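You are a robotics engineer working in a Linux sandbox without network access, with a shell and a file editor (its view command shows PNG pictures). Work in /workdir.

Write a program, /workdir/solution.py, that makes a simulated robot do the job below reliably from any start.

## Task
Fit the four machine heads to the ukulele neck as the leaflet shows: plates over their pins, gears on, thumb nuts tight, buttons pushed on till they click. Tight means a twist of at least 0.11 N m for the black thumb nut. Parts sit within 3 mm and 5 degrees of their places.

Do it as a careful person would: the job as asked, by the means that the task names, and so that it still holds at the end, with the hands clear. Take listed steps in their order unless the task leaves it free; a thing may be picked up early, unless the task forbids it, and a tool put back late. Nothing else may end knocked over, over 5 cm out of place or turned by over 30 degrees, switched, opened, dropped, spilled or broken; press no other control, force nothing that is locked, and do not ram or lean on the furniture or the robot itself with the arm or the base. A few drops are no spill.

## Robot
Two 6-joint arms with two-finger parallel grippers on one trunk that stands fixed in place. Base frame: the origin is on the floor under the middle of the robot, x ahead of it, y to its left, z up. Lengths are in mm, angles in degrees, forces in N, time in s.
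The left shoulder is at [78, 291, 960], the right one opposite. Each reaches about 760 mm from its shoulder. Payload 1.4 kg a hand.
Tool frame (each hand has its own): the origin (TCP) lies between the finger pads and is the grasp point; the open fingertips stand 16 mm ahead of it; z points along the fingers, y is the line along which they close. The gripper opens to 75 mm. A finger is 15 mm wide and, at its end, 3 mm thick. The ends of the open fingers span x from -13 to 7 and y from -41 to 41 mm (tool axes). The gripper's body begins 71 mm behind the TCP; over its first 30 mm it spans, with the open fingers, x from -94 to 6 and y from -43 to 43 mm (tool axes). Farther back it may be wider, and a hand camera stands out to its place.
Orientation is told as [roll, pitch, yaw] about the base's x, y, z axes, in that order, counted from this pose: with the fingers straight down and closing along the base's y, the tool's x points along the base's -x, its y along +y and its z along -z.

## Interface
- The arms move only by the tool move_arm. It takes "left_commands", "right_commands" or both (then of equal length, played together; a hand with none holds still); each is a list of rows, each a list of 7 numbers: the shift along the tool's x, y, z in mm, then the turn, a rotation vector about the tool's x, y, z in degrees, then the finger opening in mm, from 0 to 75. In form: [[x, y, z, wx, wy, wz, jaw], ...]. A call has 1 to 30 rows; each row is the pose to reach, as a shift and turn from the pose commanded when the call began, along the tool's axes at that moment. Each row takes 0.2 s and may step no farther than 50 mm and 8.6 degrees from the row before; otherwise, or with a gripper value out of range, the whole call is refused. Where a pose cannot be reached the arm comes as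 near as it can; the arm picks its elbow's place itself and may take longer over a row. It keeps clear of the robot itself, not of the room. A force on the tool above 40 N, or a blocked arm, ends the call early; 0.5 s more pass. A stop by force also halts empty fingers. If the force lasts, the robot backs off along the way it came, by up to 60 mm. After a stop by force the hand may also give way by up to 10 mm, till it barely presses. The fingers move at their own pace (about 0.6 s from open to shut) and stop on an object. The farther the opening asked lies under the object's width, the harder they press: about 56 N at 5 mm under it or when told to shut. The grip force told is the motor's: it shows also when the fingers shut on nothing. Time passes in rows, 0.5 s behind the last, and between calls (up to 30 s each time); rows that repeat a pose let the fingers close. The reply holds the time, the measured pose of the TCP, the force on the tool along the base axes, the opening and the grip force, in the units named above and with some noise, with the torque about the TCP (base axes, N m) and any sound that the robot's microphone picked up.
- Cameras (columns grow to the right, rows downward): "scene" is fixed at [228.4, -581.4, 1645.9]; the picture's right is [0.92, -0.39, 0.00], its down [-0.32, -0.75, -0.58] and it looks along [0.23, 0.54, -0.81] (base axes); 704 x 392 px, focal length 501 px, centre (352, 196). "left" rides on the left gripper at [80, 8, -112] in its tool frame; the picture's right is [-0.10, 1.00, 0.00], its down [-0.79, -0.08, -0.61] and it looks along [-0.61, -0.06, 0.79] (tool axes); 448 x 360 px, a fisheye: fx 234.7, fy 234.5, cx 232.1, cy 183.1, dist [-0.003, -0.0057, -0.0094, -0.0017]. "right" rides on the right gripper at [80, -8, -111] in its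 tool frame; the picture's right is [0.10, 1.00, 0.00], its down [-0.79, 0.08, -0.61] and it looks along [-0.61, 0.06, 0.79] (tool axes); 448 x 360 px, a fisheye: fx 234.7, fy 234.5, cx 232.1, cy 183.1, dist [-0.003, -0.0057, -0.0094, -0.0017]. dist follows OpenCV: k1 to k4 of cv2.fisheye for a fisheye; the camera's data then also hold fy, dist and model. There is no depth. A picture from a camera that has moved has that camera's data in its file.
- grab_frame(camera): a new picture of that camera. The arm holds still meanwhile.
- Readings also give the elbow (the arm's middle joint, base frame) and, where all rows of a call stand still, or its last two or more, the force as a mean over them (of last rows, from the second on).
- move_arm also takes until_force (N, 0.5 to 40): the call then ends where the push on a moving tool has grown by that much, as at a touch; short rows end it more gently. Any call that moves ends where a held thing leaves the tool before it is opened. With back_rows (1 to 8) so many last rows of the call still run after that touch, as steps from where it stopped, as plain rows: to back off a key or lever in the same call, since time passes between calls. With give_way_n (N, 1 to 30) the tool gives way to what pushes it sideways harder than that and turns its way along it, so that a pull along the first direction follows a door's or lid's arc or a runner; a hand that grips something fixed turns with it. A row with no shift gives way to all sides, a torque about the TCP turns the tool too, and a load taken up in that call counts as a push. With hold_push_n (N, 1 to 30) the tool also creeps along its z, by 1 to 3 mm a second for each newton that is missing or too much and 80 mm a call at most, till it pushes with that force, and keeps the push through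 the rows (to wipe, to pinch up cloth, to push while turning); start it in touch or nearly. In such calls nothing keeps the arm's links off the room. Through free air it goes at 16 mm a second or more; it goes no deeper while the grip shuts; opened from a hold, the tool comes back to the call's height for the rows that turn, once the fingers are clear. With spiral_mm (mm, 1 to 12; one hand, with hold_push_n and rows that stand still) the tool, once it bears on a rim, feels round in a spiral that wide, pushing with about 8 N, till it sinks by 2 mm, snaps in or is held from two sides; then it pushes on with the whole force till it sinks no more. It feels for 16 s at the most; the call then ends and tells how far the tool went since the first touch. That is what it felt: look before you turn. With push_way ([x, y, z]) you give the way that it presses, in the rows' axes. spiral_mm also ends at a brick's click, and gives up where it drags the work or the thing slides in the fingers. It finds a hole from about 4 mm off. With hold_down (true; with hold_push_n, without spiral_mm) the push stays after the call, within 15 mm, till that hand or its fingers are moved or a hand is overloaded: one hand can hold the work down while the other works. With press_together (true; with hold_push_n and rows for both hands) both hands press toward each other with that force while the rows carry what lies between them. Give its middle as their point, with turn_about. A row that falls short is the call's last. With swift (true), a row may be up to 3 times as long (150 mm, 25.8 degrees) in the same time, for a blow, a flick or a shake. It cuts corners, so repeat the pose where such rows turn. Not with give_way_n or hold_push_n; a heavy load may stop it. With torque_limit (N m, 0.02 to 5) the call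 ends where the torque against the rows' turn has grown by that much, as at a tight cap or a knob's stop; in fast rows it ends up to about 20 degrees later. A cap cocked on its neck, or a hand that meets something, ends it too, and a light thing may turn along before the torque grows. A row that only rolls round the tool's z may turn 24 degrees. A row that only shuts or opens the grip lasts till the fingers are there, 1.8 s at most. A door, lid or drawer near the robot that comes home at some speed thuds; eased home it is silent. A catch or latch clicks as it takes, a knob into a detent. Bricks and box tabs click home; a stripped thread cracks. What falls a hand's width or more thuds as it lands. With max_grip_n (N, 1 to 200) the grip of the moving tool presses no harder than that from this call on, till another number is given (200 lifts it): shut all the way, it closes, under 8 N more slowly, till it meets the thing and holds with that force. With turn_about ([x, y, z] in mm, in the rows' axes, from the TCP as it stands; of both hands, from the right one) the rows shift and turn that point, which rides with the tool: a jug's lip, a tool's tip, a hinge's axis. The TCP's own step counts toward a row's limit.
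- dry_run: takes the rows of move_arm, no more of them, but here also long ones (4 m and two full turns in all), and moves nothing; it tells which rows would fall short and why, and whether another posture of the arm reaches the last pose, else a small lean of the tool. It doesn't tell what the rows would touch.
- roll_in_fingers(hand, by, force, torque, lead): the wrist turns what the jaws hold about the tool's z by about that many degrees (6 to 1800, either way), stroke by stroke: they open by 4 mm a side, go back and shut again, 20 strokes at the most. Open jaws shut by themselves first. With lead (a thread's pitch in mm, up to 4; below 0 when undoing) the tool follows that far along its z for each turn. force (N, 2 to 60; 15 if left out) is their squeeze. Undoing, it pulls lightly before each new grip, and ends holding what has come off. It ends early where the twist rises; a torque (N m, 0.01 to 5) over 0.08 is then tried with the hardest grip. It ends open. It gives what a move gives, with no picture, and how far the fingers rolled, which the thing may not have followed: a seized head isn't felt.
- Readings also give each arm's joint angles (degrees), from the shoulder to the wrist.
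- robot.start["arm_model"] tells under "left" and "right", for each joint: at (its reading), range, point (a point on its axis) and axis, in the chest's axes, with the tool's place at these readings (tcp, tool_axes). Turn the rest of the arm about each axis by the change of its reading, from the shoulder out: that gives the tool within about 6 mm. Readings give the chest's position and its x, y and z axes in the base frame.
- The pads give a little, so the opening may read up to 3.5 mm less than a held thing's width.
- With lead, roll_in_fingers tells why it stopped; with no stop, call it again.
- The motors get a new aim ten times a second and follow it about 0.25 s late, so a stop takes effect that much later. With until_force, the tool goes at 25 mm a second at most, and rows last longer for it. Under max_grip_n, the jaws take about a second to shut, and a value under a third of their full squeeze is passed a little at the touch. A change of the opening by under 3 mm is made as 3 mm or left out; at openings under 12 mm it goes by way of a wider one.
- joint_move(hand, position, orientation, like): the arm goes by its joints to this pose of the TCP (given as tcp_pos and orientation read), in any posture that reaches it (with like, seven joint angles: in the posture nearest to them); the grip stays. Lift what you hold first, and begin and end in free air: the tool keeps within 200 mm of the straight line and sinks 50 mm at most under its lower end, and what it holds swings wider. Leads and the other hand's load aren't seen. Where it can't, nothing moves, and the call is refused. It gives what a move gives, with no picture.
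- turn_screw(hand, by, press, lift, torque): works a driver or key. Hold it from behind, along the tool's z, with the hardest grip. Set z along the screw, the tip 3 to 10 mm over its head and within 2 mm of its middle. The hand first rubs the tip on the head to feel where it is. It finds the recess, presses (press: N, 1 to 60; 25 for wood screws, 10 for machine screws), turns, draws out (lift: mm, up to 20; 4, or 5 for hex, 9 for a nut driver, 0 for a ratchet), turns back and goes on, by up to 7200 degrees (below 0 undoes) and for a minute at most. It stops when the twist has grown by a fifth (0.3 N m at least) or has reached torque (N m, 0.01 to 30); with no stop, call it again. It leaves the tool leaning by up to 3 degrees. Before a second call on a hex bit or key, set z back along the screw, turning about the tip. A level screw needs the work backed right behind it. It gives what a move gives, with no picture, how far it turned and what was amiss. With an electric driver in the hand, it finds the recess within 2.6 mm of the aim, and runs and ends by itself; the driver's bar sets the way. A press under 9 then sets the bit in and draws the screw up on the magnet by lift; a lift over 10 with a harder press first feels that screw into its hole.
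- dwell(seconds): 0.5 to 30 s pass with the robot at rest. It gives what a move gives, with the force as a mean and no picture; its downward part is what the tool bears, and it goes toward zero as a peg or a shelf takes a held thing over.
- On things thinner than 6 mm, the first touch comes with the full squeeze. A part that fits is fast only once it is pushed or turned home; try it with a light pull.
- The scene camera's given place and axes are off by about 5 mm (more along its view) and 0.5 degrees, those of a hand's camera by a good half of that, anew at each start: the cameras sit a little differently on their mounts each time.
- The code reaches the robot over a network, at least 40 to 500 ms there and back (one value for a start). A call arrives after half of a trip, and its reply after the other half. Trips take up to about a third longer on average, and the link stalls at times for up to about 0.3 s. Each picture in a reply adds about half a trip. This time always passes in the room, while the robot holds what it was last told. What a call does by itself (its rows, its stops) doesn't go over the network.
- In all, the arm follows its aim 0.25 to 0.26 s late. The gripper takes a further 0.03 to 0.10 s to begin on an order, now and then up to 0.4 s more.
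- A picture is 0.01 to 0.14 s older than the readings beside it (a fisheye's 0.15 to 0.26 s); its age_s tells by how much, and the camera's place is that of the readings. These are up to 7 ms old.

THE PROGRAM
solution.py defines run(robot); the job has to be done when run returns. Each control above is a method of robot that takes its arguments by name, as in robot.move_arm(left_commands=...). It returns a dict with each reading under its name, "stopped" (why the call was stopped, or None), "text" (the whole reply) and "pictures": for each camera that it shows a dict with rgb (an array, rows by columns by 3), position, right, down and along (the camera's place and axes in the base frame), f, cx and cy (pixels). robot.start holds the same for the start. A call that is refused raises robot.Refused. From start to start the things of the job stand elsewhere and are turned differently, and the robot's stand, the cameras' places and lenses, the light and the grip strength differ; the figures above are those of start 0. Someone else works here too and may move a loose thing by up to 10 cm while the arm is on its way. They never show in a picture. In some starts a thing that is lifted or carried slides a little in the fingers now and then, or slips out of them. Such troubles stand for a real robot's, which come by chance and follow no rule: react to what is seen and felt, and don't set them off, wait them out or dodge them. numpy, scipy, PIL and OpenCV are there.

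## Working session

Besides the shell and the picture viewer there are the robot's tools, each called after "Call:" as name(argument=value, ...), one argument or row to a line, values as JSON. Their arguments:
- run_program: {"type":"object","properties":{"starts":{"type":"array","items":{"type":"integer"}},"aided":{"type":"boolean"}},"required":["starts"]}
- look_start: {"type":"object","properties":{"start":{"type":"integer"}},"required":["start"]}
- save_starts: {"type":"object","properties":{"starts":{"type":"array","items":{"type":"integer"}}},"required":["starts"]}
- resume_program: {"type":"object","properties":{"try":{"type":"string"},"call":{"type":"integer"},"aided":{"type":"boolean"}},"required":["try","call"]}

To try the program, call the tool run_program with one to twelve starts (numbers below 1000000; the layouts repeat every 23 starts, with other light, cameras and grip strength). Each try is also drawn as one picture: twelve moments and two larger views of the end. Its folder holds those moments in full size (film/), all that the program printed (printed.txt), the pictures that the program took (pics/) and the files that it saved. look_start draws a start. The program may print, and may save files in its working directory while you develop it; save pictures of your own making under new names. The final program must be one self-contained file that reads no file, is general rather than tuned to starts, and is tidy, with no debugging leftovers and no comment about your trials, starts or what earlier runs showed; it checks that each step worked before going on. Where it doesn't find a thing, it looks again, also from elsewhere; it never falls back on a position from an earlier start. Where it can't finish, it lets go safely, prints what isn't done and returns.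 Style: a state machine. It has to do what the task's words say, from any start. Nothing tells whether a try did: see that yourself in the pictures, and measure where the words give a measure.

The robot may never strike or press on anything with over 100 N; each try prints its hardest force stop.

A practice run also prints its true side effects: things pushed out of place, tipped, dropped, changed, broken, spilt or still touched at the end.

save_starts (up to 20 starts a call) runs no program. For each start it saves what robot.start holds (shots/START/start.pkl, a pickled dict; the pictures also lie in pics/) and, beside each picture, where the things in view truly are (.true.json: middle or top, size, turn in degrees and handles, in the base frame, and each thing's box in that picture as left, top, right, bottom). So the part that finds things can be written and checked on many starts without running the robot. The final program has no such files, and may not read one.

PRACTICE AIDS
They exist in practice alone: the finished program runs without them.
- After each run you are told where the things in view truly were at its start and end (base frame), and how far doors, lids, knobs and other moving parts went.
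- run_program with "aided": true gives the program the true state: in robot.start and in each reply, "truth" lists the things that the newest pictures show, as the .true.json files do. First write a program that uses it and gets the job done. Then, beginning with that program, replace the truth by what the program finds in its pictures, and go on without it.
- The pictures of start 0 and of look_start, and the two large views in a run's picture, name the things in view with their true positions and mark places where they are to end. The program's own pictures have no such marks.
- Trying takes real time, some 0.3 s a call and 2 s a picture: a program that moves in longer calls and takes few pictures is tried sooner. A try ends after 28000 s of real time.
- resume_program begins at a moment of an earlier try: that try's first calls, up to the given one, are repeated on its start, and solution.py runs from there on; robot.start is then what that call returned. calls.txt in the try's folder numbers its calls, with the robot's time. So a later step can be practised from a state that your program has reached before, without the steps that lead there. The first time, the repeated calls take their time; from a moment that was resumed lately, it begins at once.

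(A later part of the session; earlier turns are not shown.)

Call:
run_program(
  starts=[230,234,235,244],
)

```text
start 230: the program ran to its end; ended at 3426 s after 1062 calls; force stops 0; side effects: none; picture: runs/047_start230/film.png
truly, at the start (base frame, mm): machine head middle [460.0, -7.0, 746.0], turned -80.0 degrees; brass gear middle [596.0, -118.0, 744.0], turned 20.0 degrees; machine head middle [416.0, -94.0, 746.0], turned -85.0 degrees; brass gear middle [430.0, 139.0, 744.0], turned 40.0 degrees; machine head middle [391.0, -170.0, 746.0], turned -99.0 degrees; brass gear middle [319.0, 33.0, 744.0], turned -169.0 degrees; machine head middle [460.0, -239.0, 746.0], turned -95.0 degrees; brass gear middle [682.0, 237.0, 744.0], turned 16.0 degrees; tuning button middle [480.0, 186.0, 744.0], turned -77.0 degrees; black thumb nut middle [612.0, 193.0, 745.0], turned -126.0 degrees; tuning button middle [373.0, 116.0, 744.0], turned -91.0 degrees; black thumb nut middle [574.0, 133.0, 745.0], turned -55.0 degrees; tuning button middle [473.0, 68.0, 744.0], turned -105.0 degrees; black thumb nut middle [515.0, 114.0, 745.0], turned -21.0 degrees; tuning button middle [377.0, 37.0, 744.0], turned -64.0 degrees; lamp jewel middle [402.0, 280.0, 751.0], turned -90.0 degrees
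truly, at the end (base frame, mm): machine head middle [580.0, -23.0, 796.0], turned 89.0 degrees; brass gear middle [568.0, -24.0, 797.0], turned 131.0 degrees; machine head middle [510.0, 43.0, 796.0], turned -91.0 degrees; brass gear middle [522.0, 44.0, 797.0], turned -36.0 degrees; machine head middle [510.0, -26.0, 796.0], turned -90.0 degrees; brass gear middle [522.0, -24.0, 797.0], turned -143.0 degrees; machine head middle [580.0, 45.0, 796.0], turned 90.0 degrees; brass gear middle [568.0, 44.0, 797.0], turned -76.0 degrees; black thumb nut middle [568.0, -24.0, 806.0], turned -80.0 degrees; tuning button middle [478.0, 27.0, 797.0], turned -91.0 degrees; black thumb nut middle [522.0, 44.0, 806.0], turned -135.0 degrees; tuning button middle [612.0, -7.0, 797.0], turned 89.0 degrees; black thumb nut middle [568.0, 44.0, 806.0], turned -50.0 degrees; tuning button middle [612.0, 61.0, 797.0], turned 90.0 degrees; black thumb nut middle [522.0, -24.0, 806.0], turned 34.0 degrees; tuning button middle [478.0, -41.0, 797.0], turned -90.0 degrees
All four machine heads are fitted.

start 234: the program ran to its end; ended at 2420 s after 840 calls; force stops 0; side effects: none; picture: runs/047_start234/film.png
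truly, at the start (base frame, mm): machine head middle [329.0, -74.0, 746.0], turned -86.0 degrees; brass gear middle [472.0, 194.0, 744.0], turned 28.0 degrees; machine head middle [378.0, -153.0, 746.0], turned -121.0 degrees; brass gear middle [515.0, 117.0, 744.0], turned -167.0 degrees; machine head middle [290.0, -216.0, 746.0], turned -88.0 degrees; brass gear middle [350.0, 0.0, 744.0], turned 110.0 degrees; machine head middle [381.0, -303.0, 746.0], turned -75.0 degrees; brass gear middle [328.0, 90.0, 744.0], turned 88.0 degrees; black thumb nut middle [235.0, 153.0, 745.0], turned 96.0 degrees; tuning button middle [380.0, 130.0, 744.0], turned -52.0 degrees; black thumb nut middle [578.0, 228.0, 745.0], turned -154.0 degrees; tuning button middle [230.0, 75.0, 744.0], turned -109.0 degrees; tuning button middle [279.0, 76.0, 744.0], turned -82.0 degrees; black thumb nut middle [205.0, 244.0, 745.0], turned 12.0 degrees; tuning button middle [248.0, -107.0, 744.0], turned -92.0 degrees; lamp jewel middle [302.0, 280.0, 751.0], turned -90.0 degrees
truly, at the end (base frame, mm): machine head middle [410.0, 43.0, 796.0], turned -91.0 degrees; brass gear middle [422.0, 43.0, 797.0], turned -49.0 degrees; machine head middle [480.0, 45.0, 796.0], turned 90.0 degrees; brass gear middle [468.0, 44.0, 797.0], turned 56.0 degrees; machine head middle [410.0, -25.0, 796.0], turned -90.0 degrees; brass gear middle [468.0, -24.0, 797.0], turned 155.0 degrees; machine head middle [480.0, -23.0, 796.0], turned 91.0 degrees; brass gear middle [422.0, -24.0, 797.0], turned 162.0 degrees; black thumb nut middle [422.0, -24.0, 806.0], turned -1.0 degrees; tuning button middle [378.0, 28.0, 797.0], turned -91.0 degrees; black thumb nut middle [422.0, 44.0, 806.0], turned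 175.0 degrees; tuning button middle [512.0, -6.0, 797.0], turned 91.0 degrees; black thumb nut middle [468.0, 44.0, 806.0], turned -76.0 degrees; tuning button middle [378.0, -41.0, 797.0], turned -90.0 degrees; black thumb nut middle [468.0, -24.0, 806.0], turned -39.0 degrees; tuning button middle [512.0, 61.0, 797.0], turned 90.0 degrees
All four machine heads are fitted.

start 235: the program ran to its end; ended at 3394 s after 1014 calls; force stops 0; side effects: none; picture: runs/047_start235/film.png
truly, at the start (base frame, mm): machine head middle [402.0, -129.0, 746.0], turned -80.0 degrees; brass gear middle [442.0, 82.0, 744.0], turned 167.0 degrees; machine head middle [412.0, -198.0, 746.0], turned -98.0 degrees; brass gear middle [542.0, 181.0, 744.0], turned 44.0 degrees; machine head middle [470.0, -276.0, 746.0], turned -74.0 degrees; brass gear middle [323.0, -77.0, 744.0], turned -177.0 degrees; machine head middle [362.0, -348.0, 746.0], turned -106.0 degrees; brass gear middle [345.0, -219.0, 744.0], turned 4.0 degrees; black thumb nut middle [558.0, 242.0, 745.0], turned -59.0 degrees; tuning button middle [411.0, 130.0, 744.0], turned -89.0 degrees; black thumb nut middle [469.0, 130.0, 745.0], turned 45.0 degrees; tuning button middle [443.0, 16.0, 744.0], turned -102.0 degrees; black thumb nut middle [613.0, -60.0, 745.0], turned -105.0 degrees; tuning button middle [342.0, 9.0, 744.0], turned -117.0 degrees; black thumb nut middle [608.0, 138.0, 745.0], turned 107.0 degrees; tuning button middle [407.0, -53.0, 744.0], turned -89.0 degrees
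truly, at the end (base frame, mm): machine head middle [580.0, -5.0, 796.0], turned 91.0 degrees; brass gear middle [568.0, -74.0, 797.0], turned -118.0 degrees; machine head middle [510.0, -8.0, 796.0], turned -90.0 degrees; brass gear middle [522.0, -6.0, 797.0], turned -77.0 degrees; machine head middle [579.0, -73.0, 796.0], turned 90.0 degrees; brass gear middle [568.0, -7.0, 797.0], turned -115.0 degrees; machine head middle [510.0, -76.0, 796.0], turned -90.0 degrees; brass gear middle [522.0, -74.0, 797.0], turned 78.0 degrees; black thumb nut middle [568.0, -6.0, 806.0], turned 137.0 degrees; tuning button middle [612.0, 12.0, 797.0], turned 91.0 degrees; black thumb nut middle [522.0, -6.0, 806.0], turned -13.0 degrees; tuning button middle [611.0, -57.0, 797.0], turned 90.0 degrees; black thumb nut middle [568.0, -74.0, 806.0], turned -115.0 degrees; tuning button middle [479.0, -91.0, 797.0], turned -90.0 degrees; black thumb nut middle [522.0, -74.0, 806.0], turned 42.0 degrees; tuning button middle [478.0, -23.0, 797.0], turned -90.0 degrees
pick: the fingers do not get round the thumb nut
slide_out: the thumb nut has not come along
pick: the fingers do not get round the thumb nut
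slide_out: the thumb nut has not come along
restage: the right arm ended early: stopped in row 3 (right hand): the held thing left the tool; the commanded pose is now the measured one
All four machine heads are fitted.

start 244: the program ran to its end; ended at 2710 s after 931 calls; force stops 0; side effects: none; picture: runs/047_start244/film.png
truly, at the start (base frame, mm): machine head middle [300.0, -339.0, 746.0], turned -124.0 degrees; brass gear middle [397.0, -275.0, 744.0], turned -161.0 degrees; machine head middle [218.0, -360.0, 746.0], turned -155.0 degrees; brass gear middle [521.0, -134.0, 744.0], turned -135.0 degrees; machine head middle [175.0, -438.0, 746.0], turned -135.0 degrees; brass gear middle [348.0, -117.0, 744.0], turned -73.0 degrees; machine head middle [111.0, -538.0, 746.0], turned -154.0 degrees; brass gear middle [196.0, -294.0, 744.0], turned -133.0 degrees; black thumb nut middle [567.0, -211.0, 745.0], turned 21.0 degrees; tuning button middle [421.0, -123.0, 744.0], turned -145.0 degrees; black thumb nut middle [450.0, -74.0, 745.0], turned 66.0 degrees; tuning button middle [420.0, -201.0, 744.0], turned -157.0 degrees; black thumb nut middle [498.0, -216.0, 745.0], turned 177.0 degrees; tuning button middle [365.0, -228.0, 744.0], turned -124.0 degrees; black thumb nut middle [472.0, 16.0, 745.0], turned -28.0 degrees; tuning button middle [277.0, -258.0, 744.0], turned -115.0 degrees
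truly, at the end (base frame, mm): machine head middle [426.0, -295.0, 796.0], turned -135.0 degrees; brass gear middle [468.0, -335.0, 797.0], turned -82.0 degrees; machine head middle [378.0, -344.0, 796.0], turned -135.0 degrees; brass gear middle [436.0, -303.0, 797.0], turned -82.0 degrees; machine head middle [477.0, -343.0, 796.0], turned 45.0 degrees; brass gear middle [387.0, -351.0, 797.0], turned -61.0 degrees; machine head middle [429.0, -391.0, 796.0], turned 45.0 degrees; brass gear middle [420.0, -384.0, 797.0], turned -32.0 degrees; black thumb nut middle [468.0, -335.0, 806.0], turned -178.0 degrees; tuning button middle [392.0, -283.0, 797.0], turned -135.0 degrees; black thumb nut middle [436.0, -303.0, 806.0], turned -4.0 degrees; tuning button middle [345.0, -332.0, 797.0], turned -135.0 degrees; black thumb nut middle [387.0, -351.0, 806.0], turned 87.0 degrees; tuning button middle [510.0, -354.0, 797.0], turned 45.0 degrees; black thumb nut middle [420.0, -383.0, 806.0], turned 163.0 degrees; tuning button middle [463.0, -403.0, 797.0], turned 45.0 degrees
All four machine heads are fitted.
```

```bash
cd /workdir; for s in 230 234 235 244; do d=runs/047_start$s; echo $s $(stat -c %y $(ls $d/pics/*.png | head -1) | cut -c12-19) $(stat -c %y $(ls -t $d/pics/*.png | head -1) | cut -c12-19) $(stat -c %y $d/film.png | cut -c12-19) $(ls $d/pics/*.png | wc -l); done; ls runs/047_start230/film | tail -4; for s in 229 221 225 210; do d=runs/041_start$s; echo $s $(stat -c %y $(ls $d/pics/*.png | head -1) | cut -c12-19) $(stat -c %y $d/film.png | cut -c12-19); done; ps aux --sort=-%cpu | head -4 | cut -c1-150; python3 - <<'EOF'
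import cv2,numpy as np
ims=[]
for s in (230,234,235,244):
    a=cv2.imread(f'runs/047_start{s}/film.png');print(a.shape);h=a.shape[0]
    ims.append(a[int(h*.58):])
w=1000;ims=[cv2.resize(a,(w,int(a.shape[0]*w/a.shape[1])),interpolation=cv2.INTER_AREA) for a in ims]
cv2.imwrite('out/m.png',np.vstack([np.hstack(ims[:2]),np.hstack(ims[2:])]))
EOF
```

```text
230 00:00:00 00:00:00 00:00:00 274
234 00:00:00 00:00:00 00:00:00 225
235 00:00:00 00:00:00 00:00:00 279
244 00:00:00 00:00:00 00:00:00 224
08_1749s.png
09_2155s.png
10_2795s.png
11_3426s.png
229 00:00:00 00:00:00
221 00:00:00 00:00:00
225 00:00:00 00:00:00
210 00:00:00 00:00:00
USER       PID %CPU %MEM    VSZ   RSS TTY      STAT START   TIME COMMAND
agent    18434  4.3  0.0   5912  3188 ?        S    07:37   0:00 bash /dev/fd/3
root         1  0.3  0.3  69112 16204 ?        S<Ll Dec25   4:58 /process_api --firecracker-init --addr 0.0.0.0:2024 --max-ws-buffer-size 32768 --bloc
(1000, 1280, 3)
(1000, 1280, 3)
(1000, 1280, 3)
(1000, 1280, 3)
```

View /workdir/out/m.png

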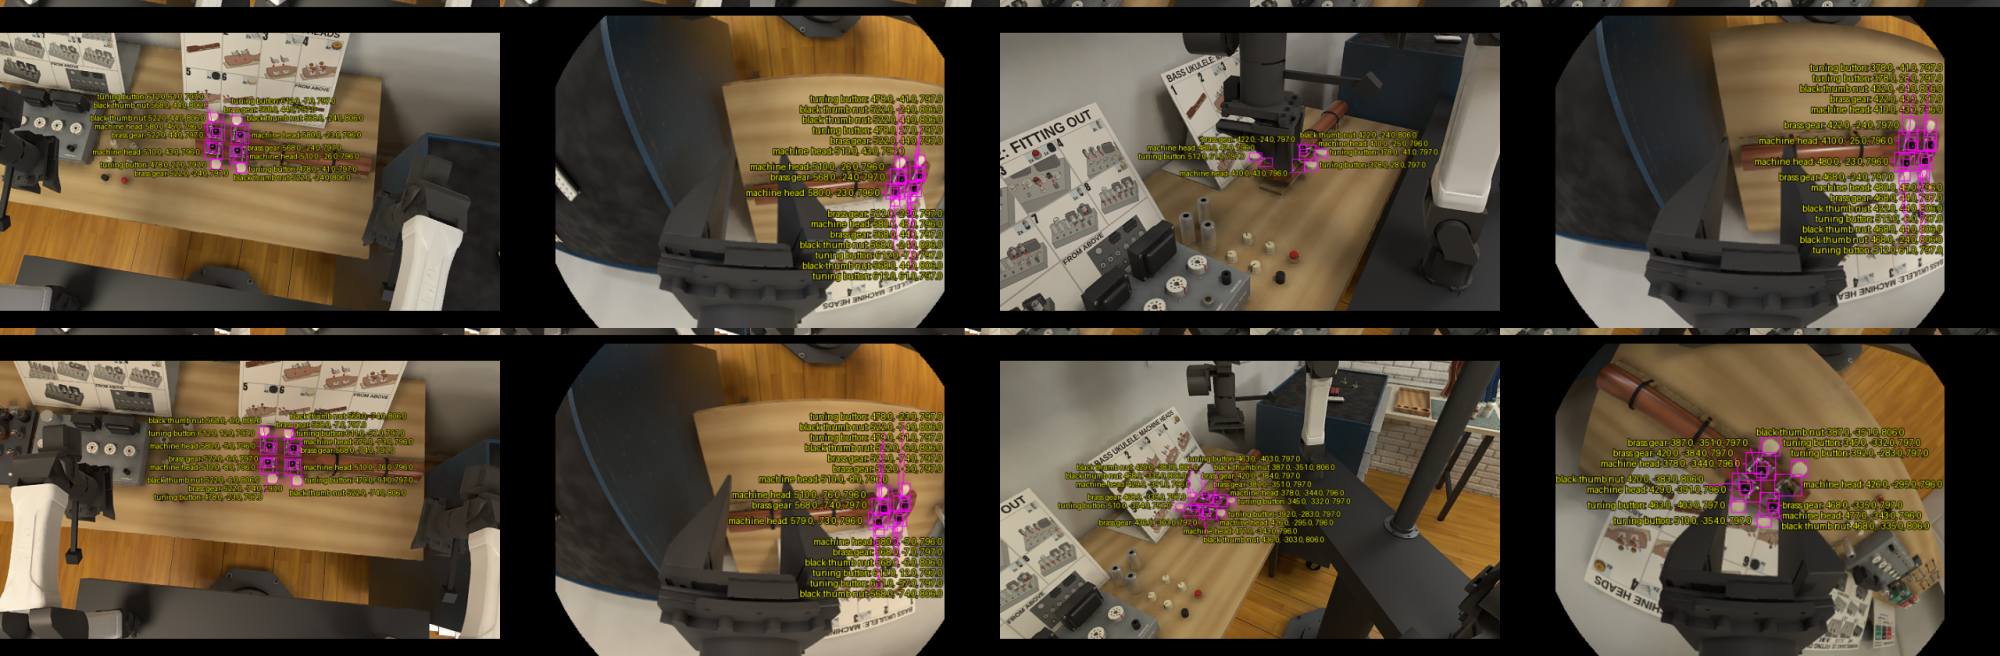

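Call:
run_program(
  starts=[236,239,243,250],
)

```text
start 236: the program ran to its end; ended at 2654 s after 864 calls; force stops 0; side effects: none; picture: runs/048_start236/film.png
truly, at the start (base frame, mm): machine head middle [331.0, -176.0, 746.0], turned -100.0 degrees; brass gear middle [578.0, 101.0, 744.0], turned 127.0 degrees; machine head middle [318.0, -254.0, 746.0], turned -88.0 degrees; brass gear middle [447.0, 36.0, 744.0], turned 113.0 degrees; machine head middle [358.0, -321.0, 746.0], turned -84.0 degrees; brass gear middle [227.0, -94.0, 744.0], turned -99.0 degrees; machine head middle [337.0, -430.0, 746.0], turned -81.0 degrees; brass gear middle [366.0, -59.0, 744.0], turned -167.0 degrees; black thumb nut middle [218.0, 86.0, 745.0], turned 97.0 degrees; tuning button middle [279.0, 57.0, 744.0], turned -85.0 degrees; black thumb nut middle [391.0, 99.0, 745.0], turned 32.0 degrees; tuning button middle [331.0, -109.0, 744.0], turned -82.0 degrees; black thumb nut middle [226.0, -6.0, 745.0], turned -134.0 degrees; tuning button middle [312.0, 4.0, 744.0], turned -101.0 degrees; black thumb nut middle [378.0, -3.0, 745.0], turned 112.0 degrees; tuning button middle [240.0, -144.0, 744.0], turned -84.0 degrees
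truly, at the end (base frame, mm): machine head middle [410.0, -125.0, 796.0], turned -90.0 degrees; brass gear middle [422.0, -124.0, 797.0], turned 32.0 degrees; machine head middle [410.0, -57.0, 796.0], turned -92.0 degrees; brass gear middle [422.0, -56.0, 797.0], turned 109.0 degrees; machine head middle [480.0, -123.0, 796.0], turned 87.0 degrees; brass gear middle [468.0, -57.0, 797.0], turned -41.0 degrees; machine head middle [480.0, -56.0, 796.0], turned 89.0 degrees; brass gear middle [468.0, -124.0, 797.0], turned -48.0 degrees; black thumb nut middle [468.0, -124.0, 806.0], turned 17.0 degrees; tuning button middle [378.0, -141.0, 797.0], turned -90.0 degrees; black thumb nut middle [422.0, -56.0, 806.0], turned -14.0 degrees; tuning button middle [512.0, -40.0, 797.0], turned 89.0 degrees; black thumb nut middle [468.0, -56.0, 806.0], turned 28.0 degrees; tuning button middle [378.0, -72.0, 797.0], turned -92.0 degrees; black thumb nut middle [422.0, -124.0, 806.0], turned 71.0 degrees; tuning button middle [513.0, -109.0, 797.0], turned 87.0 degrees
restage: the right arm ended early: stopped in row 7 (right hand): the held thing left the tool; the commanded pose is now the measured one
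restage: the right arm ended early: stopped in row 9 (right hand): the held thing left the tool; the commanded pose is now the measured one
pick: the brass gear has gone
All four machine heads are fitted.

start 239: the program ran to its end; ended at 3489 s after 1120 calls; force stops 0; side effects: none; picture: runs/048_start239/film.png
truly, at the start (base frame, mm): machine head middle [475.0, -37.0, 746.0], turned -114.0 degrees; brass gear middle [577.0, 68.0, 744.0], turned -173.0 degrees; machine head middle [441.0, -147.0, 746.0], turned -120.0 degrees; brass gear middle [324.0, 186.0, 744.0], turned -118.0 degrees; machine head middle [362.0, -252.0, 746.0], turned -108.0 degrees; brass gear middle [525.0, 70.0, 744.0], turned -139.0 degrees; machine head middle [453.0, -385.0, 746.0], turned -80.0 degrees; brass gear middle [752.0, 199.0, 744.0], turned -163.0 degrees; black thumb nut middle [610.0, -140.0, 745.0], turned -169.0 degrees; tuning button middle [433.0, 146.0, 744.0], turned -75.0 degrees; black thumb nut middle [600.0, 121.0, 745.0], turned 114.0 degrees; tuning button middle [432.0, 77.0, 744.0], turned -83.0 degrees; black thumb nut middle [377.0, -176.0, 745.0], turned -31.0 degrees; tuning button middle [397.0, 29.0, 744.0], turned -78.0 degrees; black thumb nut middle [463.0, 27.0, 745.0], turned 78.0 degrees; tuning button middle [355.0, -111.0, 744.0], turned -92.0 degrees
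truly, at the end (base frame, mm): machine head middle [580.0, -73.0, 796.0], turned 90.0 degrees; brass gear middle [568.0, -7.0, 797.0], turned 166.0 degrees; machine head middle [510.0, -7.0, 796.0], turned -91.0 degrees; brass gear middle [522.0, -6.0, 797.0], turned -104.0 degrees; machine head middle [510.0, -75.0, 796.0], turned -91.0 degrees; brass gear middle [522.0, -75.0, 797.0], turned -147.0 degrees; machine head middle [580.0, -5.0, 796.0], turned 88.0 degrees; brass gear middle [568.0, -74.0, 797.0], turned 137.0 degrees; black thumb nut middle [568.0, -74.0, 806.0], turned 98.0 degrees; tuning button middle [612.0, -57.0, 797.0], turned 90.0 degrees; black thumb nut middle [568.0, -6.0, 806.0], turned 54.0 degrees; tuning button middle [478.0, -91.0, 797.0], turned -91.0 degrees; black thumb nut middle [522.0, -6.0, 806.0], turned -37.0 degrees; tuning button middle [612.0, 10.0, 797.0], turned 88.0 degrees; black thumb nut middle [522.0, -74.0, 806.0], turned -152.0 degrees; tuning button middle [478.0, -23.0, 797.0], turned -91.0 degrees
pick: the fingers do not get round the thumb nut
push_on: the button's socket does not find the shaft
All four machine heads are fitted.

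start 243: the program ran to its end; ended at 2386 s after 849 calls; force stops 0; side effects: none; picture: runs/048_start243/film.png
truly, at the start (base frame, mm): machine head middle [366.0, -74.0, 746.0], turned -93.0 degrees; brass gear middle [564.0, 259.0, 744.0], turned -101.0 degrees; machine head middle [283.0, -130.0, 746.0], turned -69.0 degrees; brass gear middle [362.0, 86.0, 744.0], turned 48.0 degrees; machine head middle [367.0, -229.0, 746.0], turned -107.0 degrees; brass gear middle [499.0, 152.0, 744.0], turned 15.0 degrees; machine head middle [378.0, -314.0, 746.0], turned -83.0 degrees; brass gear middle [224.0, -11.0, 744.0], turned -1.0 degrees; black thumb nut middle [324.0, 216.0, 745.0], turned 76.0 degrees; tuning button middle [248.0, 188.0, 744.0], turned -58.0 degrees; black thumb nut middle [392.0, 156.0, 745.0], turned -10.0 degrees; tuning button middle [238.0, 90.0, 744.0], turned -96.0 degrees; tuning button middle [287.0, 107.0, 744.0], turned -96.0 degrees; black thumb nut middle [522.0, 205.0, 745.0], turned 180.0 degrees; tuning button middle [368.0, 24.0, 744.0], turned -38.0 degrees; fuse cap middle [302.0, 338.0, 749.0], turned -90.0 degrees
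truly, at the end (base frame, mm): machine head middle [480.0, 45.0, 796.0], turned 90.0 degrees; brass gear middle [468.0, 44.0, 797.0], turned 172.0 degrees; machine head middle [410.0, 43.0, 796.0], turned -91.0 degrees; brass gear middle [422.0, -24.0, 797.0], turned -30.0 degrees; machine head middle [410.0, -25.0, 796.0], turned -91.0 degrees; brass gear middle [422.0, 44.0, 797.0], turned -112.0 degrees; machine head middle [480.0, -23.0, 796.0], turned 90.0 degrees; brass gear middle [468.0, -24.0, 797.0], turned -34.0 degrees; black thumb nut middle [468.0, 44.0, 806.0], turned 0.0 degrees; tuning button middle [512.0, 61.0, 797.0], turned 90.0 degrees; black thumb nut middle [422.0, 44.0, 806.0], turned -42.0 degrees; tuning button middle [511.0, -7.0, 797.0], turned 90.0 degrees; black thumb nut middle [468.0, -24.0, 806.0], turned -149.0 degrees; tuning button middle [378.0, 27.0, 797.0], turned -91.0 degrees; black thumb nut middle [422.0, -24.0, 806.0], turned 84.0 degrees; tuning button middle [378.0, -41.0, 797.0], turned -91.0 degrees
All four machine heads are fitted.

start 250: the program ran to its end; ended at 3183 s after 1080 calls; force stops 0; side effects: none; picture: runs/048_start250/film.png
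truly, at the start (base frame, mm): machine head middle [384.0, -126.0, 746.0], turned -86.0 degrees; brass gear middle [390.0, 188.0, 744.0], turned -108.0 degrees; machine head middle [478.0, -191.0, 746.0], turned -94.0 degrees; machine head middle [365.0, -240.0, 746.0], turned -86.0 degrees; brass gear middle [649.0, 90.0, 744.0], turned 59.0 degrees; machine head middle [398.0, -333.0, 746.0], turned -64.0 degrees; tuning button middle [494.0, 121.0, 744.0], turned -108.0 degrees; black thumb nut middle [326.0, 64.0, 745.0], turned -3.0 degrees; tuning button middle [484.0, 57.0, 744.0], turned -124.0 degrees; black thumb nut middle [413.0, -187.0, 745.0], turned -139.0 degrees; tuning button middle [422.0, 15.0, 744.0], turned -71.0 degrees; tuning button middle [483.0, -77.0, 744.0], turned -70.0 degrees; fuse cap middle [402.0, 288.0, 749.0], turned -90.0 degrees; amplifier knob middle [454.0, 288.0, 748.0], turned -15.0 degrees; lamp jewel middle [402.0, 230.0, 751.0], turned -90.0 degrees; amplifier chassis middle [520.0, 500.0, 799.0], turned -90.0 degrees
truly, at the end (base frame, mm): machine head middle [510.0, -7.0, 796.0], turned -91.0 degrees; brass gear middle [522.0, -6.0, 797.0], turned 111.0 degrees; machine head middle [580.0, -73.0, 796.0], turned 90.0 degrees; brass gear middle [568.0, -74.0, 797.0], turned 160.0 degrees; machine head middle [580.0, -6.0, 796.0], turned 89.0 degrees; brass gear middle [522.0, -74.0, 797.0], turned -6.0 degrees; machine head middle [510.0, -75.0, 796.0], turned -91.0 degrees; brass gear middle [568.0, -6.0, 797.0], turned 157.0 degrees; black thumb nut middle [568.0, -6.0, 806.0], turned -37.0 degrees; tuning button middle [478.0, -23.0, 797.0], turned -91.0 degrees; black thumb nut middle [522.0, -74.0, 806.0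], turned -22.0 degrees; tuning button middle [612.0, -57.0, 797.0], turned 90.0 degrees; black thumb nut middle [522.0, -6.0, 806.0], turned -169.0 degrees; tuning button middle [478.0, -90.0, 797.0], turned -91.0 degrees; black thumb nut middle [568.0, -74.0, 806.0], turned 141.0 degrees; tuning button middle [612.0, 9.0, 797.0], turned 89.0 degrees
pick: the tuning button has gone
push_on: the button's socket does not find the shaft
All four machine heads are fitted.
```

```bash
cd /workdir && cmp solution.py bak/final_047.py && cmp solution.py runs/048_start250/solution.py && echo same; grep -n "def tighten" -A32 dev/src/87_nut.py | head -50; grep -n "open(\|pickle\|truth" solution.py | head; python3 - <<'EOF'
import cv2,numpy as np
ims=[]
for s in (236,239,243,250):
    a=cv2.imread(f'runs/048_start{s}/film.png');h=a.shape[0]
    ims.append(a[int(h*.58):])
w=1000;ims=[cv2.resize(a,(w,int(a.shape[0]*w/a.shape[1])),interpolation=cv2.INTER_AREA) for a in ims]
cv2.imwrite('out/m.png',np.vstack([np.hstack(ims[:2]),np.hstack(ims[2:])]))
EOF
```

```text
same
130:    def tighten(self):
131-        """Turn with the full grip by a few degrees at a time until the twist is felt twice running."""
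132-        self.straddle()
133-        arm, felt = self.arm, 0
134-        arm.set_jaw(20, 0, 0, 0)
135-        for q in self.postures(np.arange(self.arc[0], self.arc[-1], -3), press=1):
136-            if felt == 2 or arm.send([q]) or abs(arm.gap - KINDS["nut"].width) > 4.5:
137-                break
138-            felt = felt + 1 if arm.torque[2] > self.TIGHT_TWIST else 0
139-            note("TIGHTEN", arm.torque, arm.gap, arm.model.lag[5], arm.reply.get("heard"))  # dev
140-        if felt < 2:
141-            self.go_back()
142-        else:
143-            let_go(self.shop, arm, None, self.OPENING)
144-        return felt == 2
145-
146-
147-def plan_straightening(shop, seat):
148-    """The arm and its pose with the fingers round the place where a plate's shaft should be."""
149-    pose = shop.neck.pose @ seat
150-    hands = grip_pose(carry(pose, (SHAFT_END + 6.5, SHAFT_Y, SHAFT_Z - 4)), yaw_of(pose) + np.array([[0], [180]]), TILTS)
151-    costs = np.array([awkwardness(shop, arm, [hands, raised(hands, HOVER)], KINDS["plate"].opening) for arm in shop.arms])
152-    side, turn, tilt = np.unravel_index((costs + np.abs(TILTS - 8) / 12).argmin(), costs.shape)
153-    return shop.arms[side] if np.isfinite(costs.min()) else None, hands[turn, tilt]
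154-
155-
156-def straighten(shop, arm, hand):
157-    """Pinch a shaft, which turns its plate square."""
158-    local, opening = inverse(shop.neck.pose) @ hand, KINDS["plate"].opening
159-    shop.park(shop.other(arm))
160-    shop.travel(arm, raised(hand, 25), opening)
161-    for _ in range(2):
162-        shop.look(arm)
```

View /workdir/out/m.png

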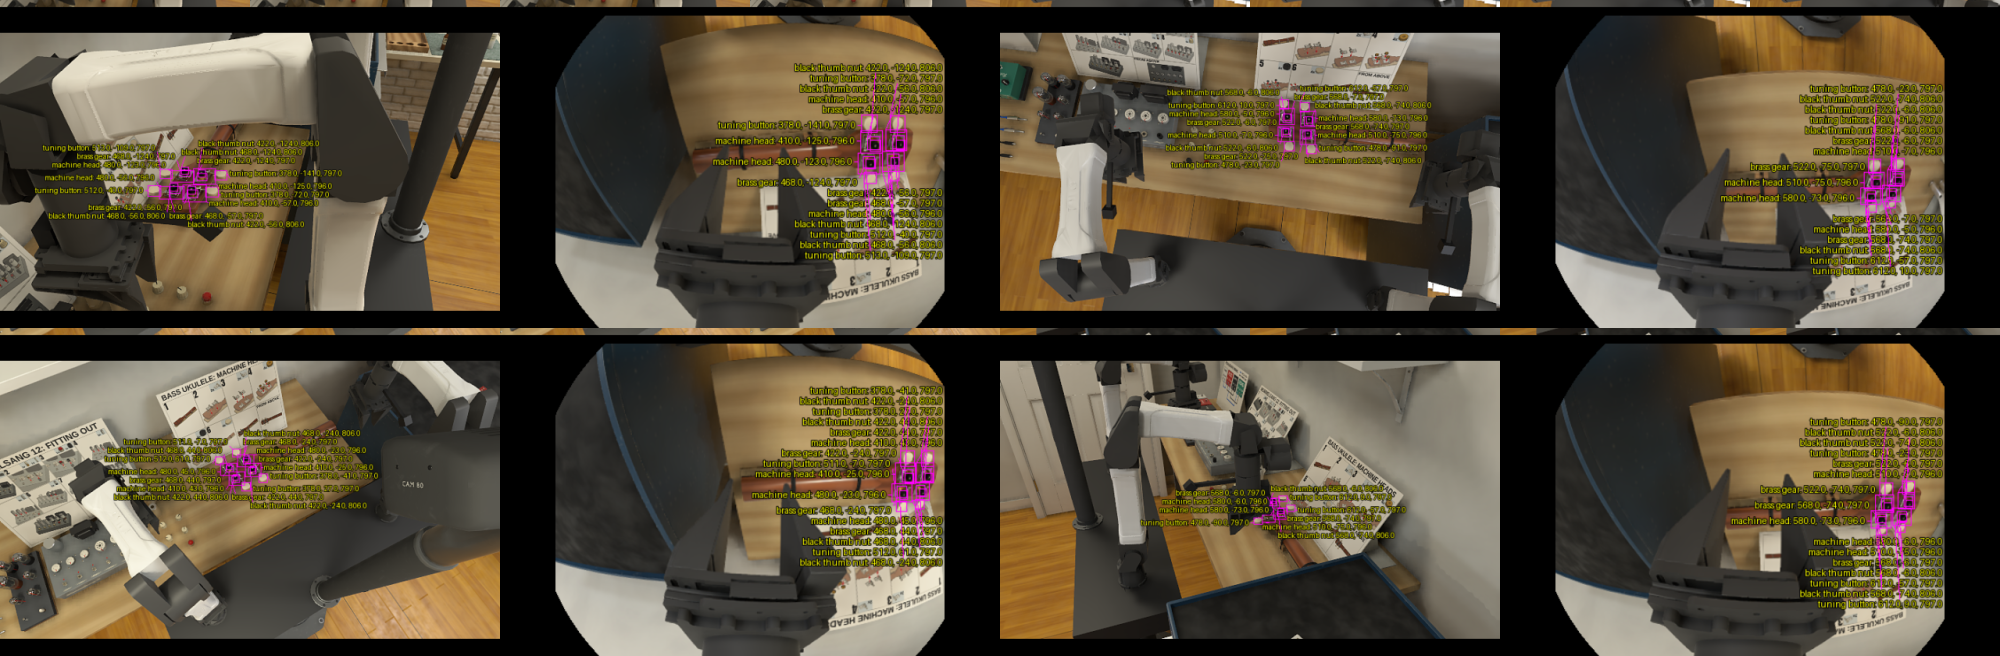

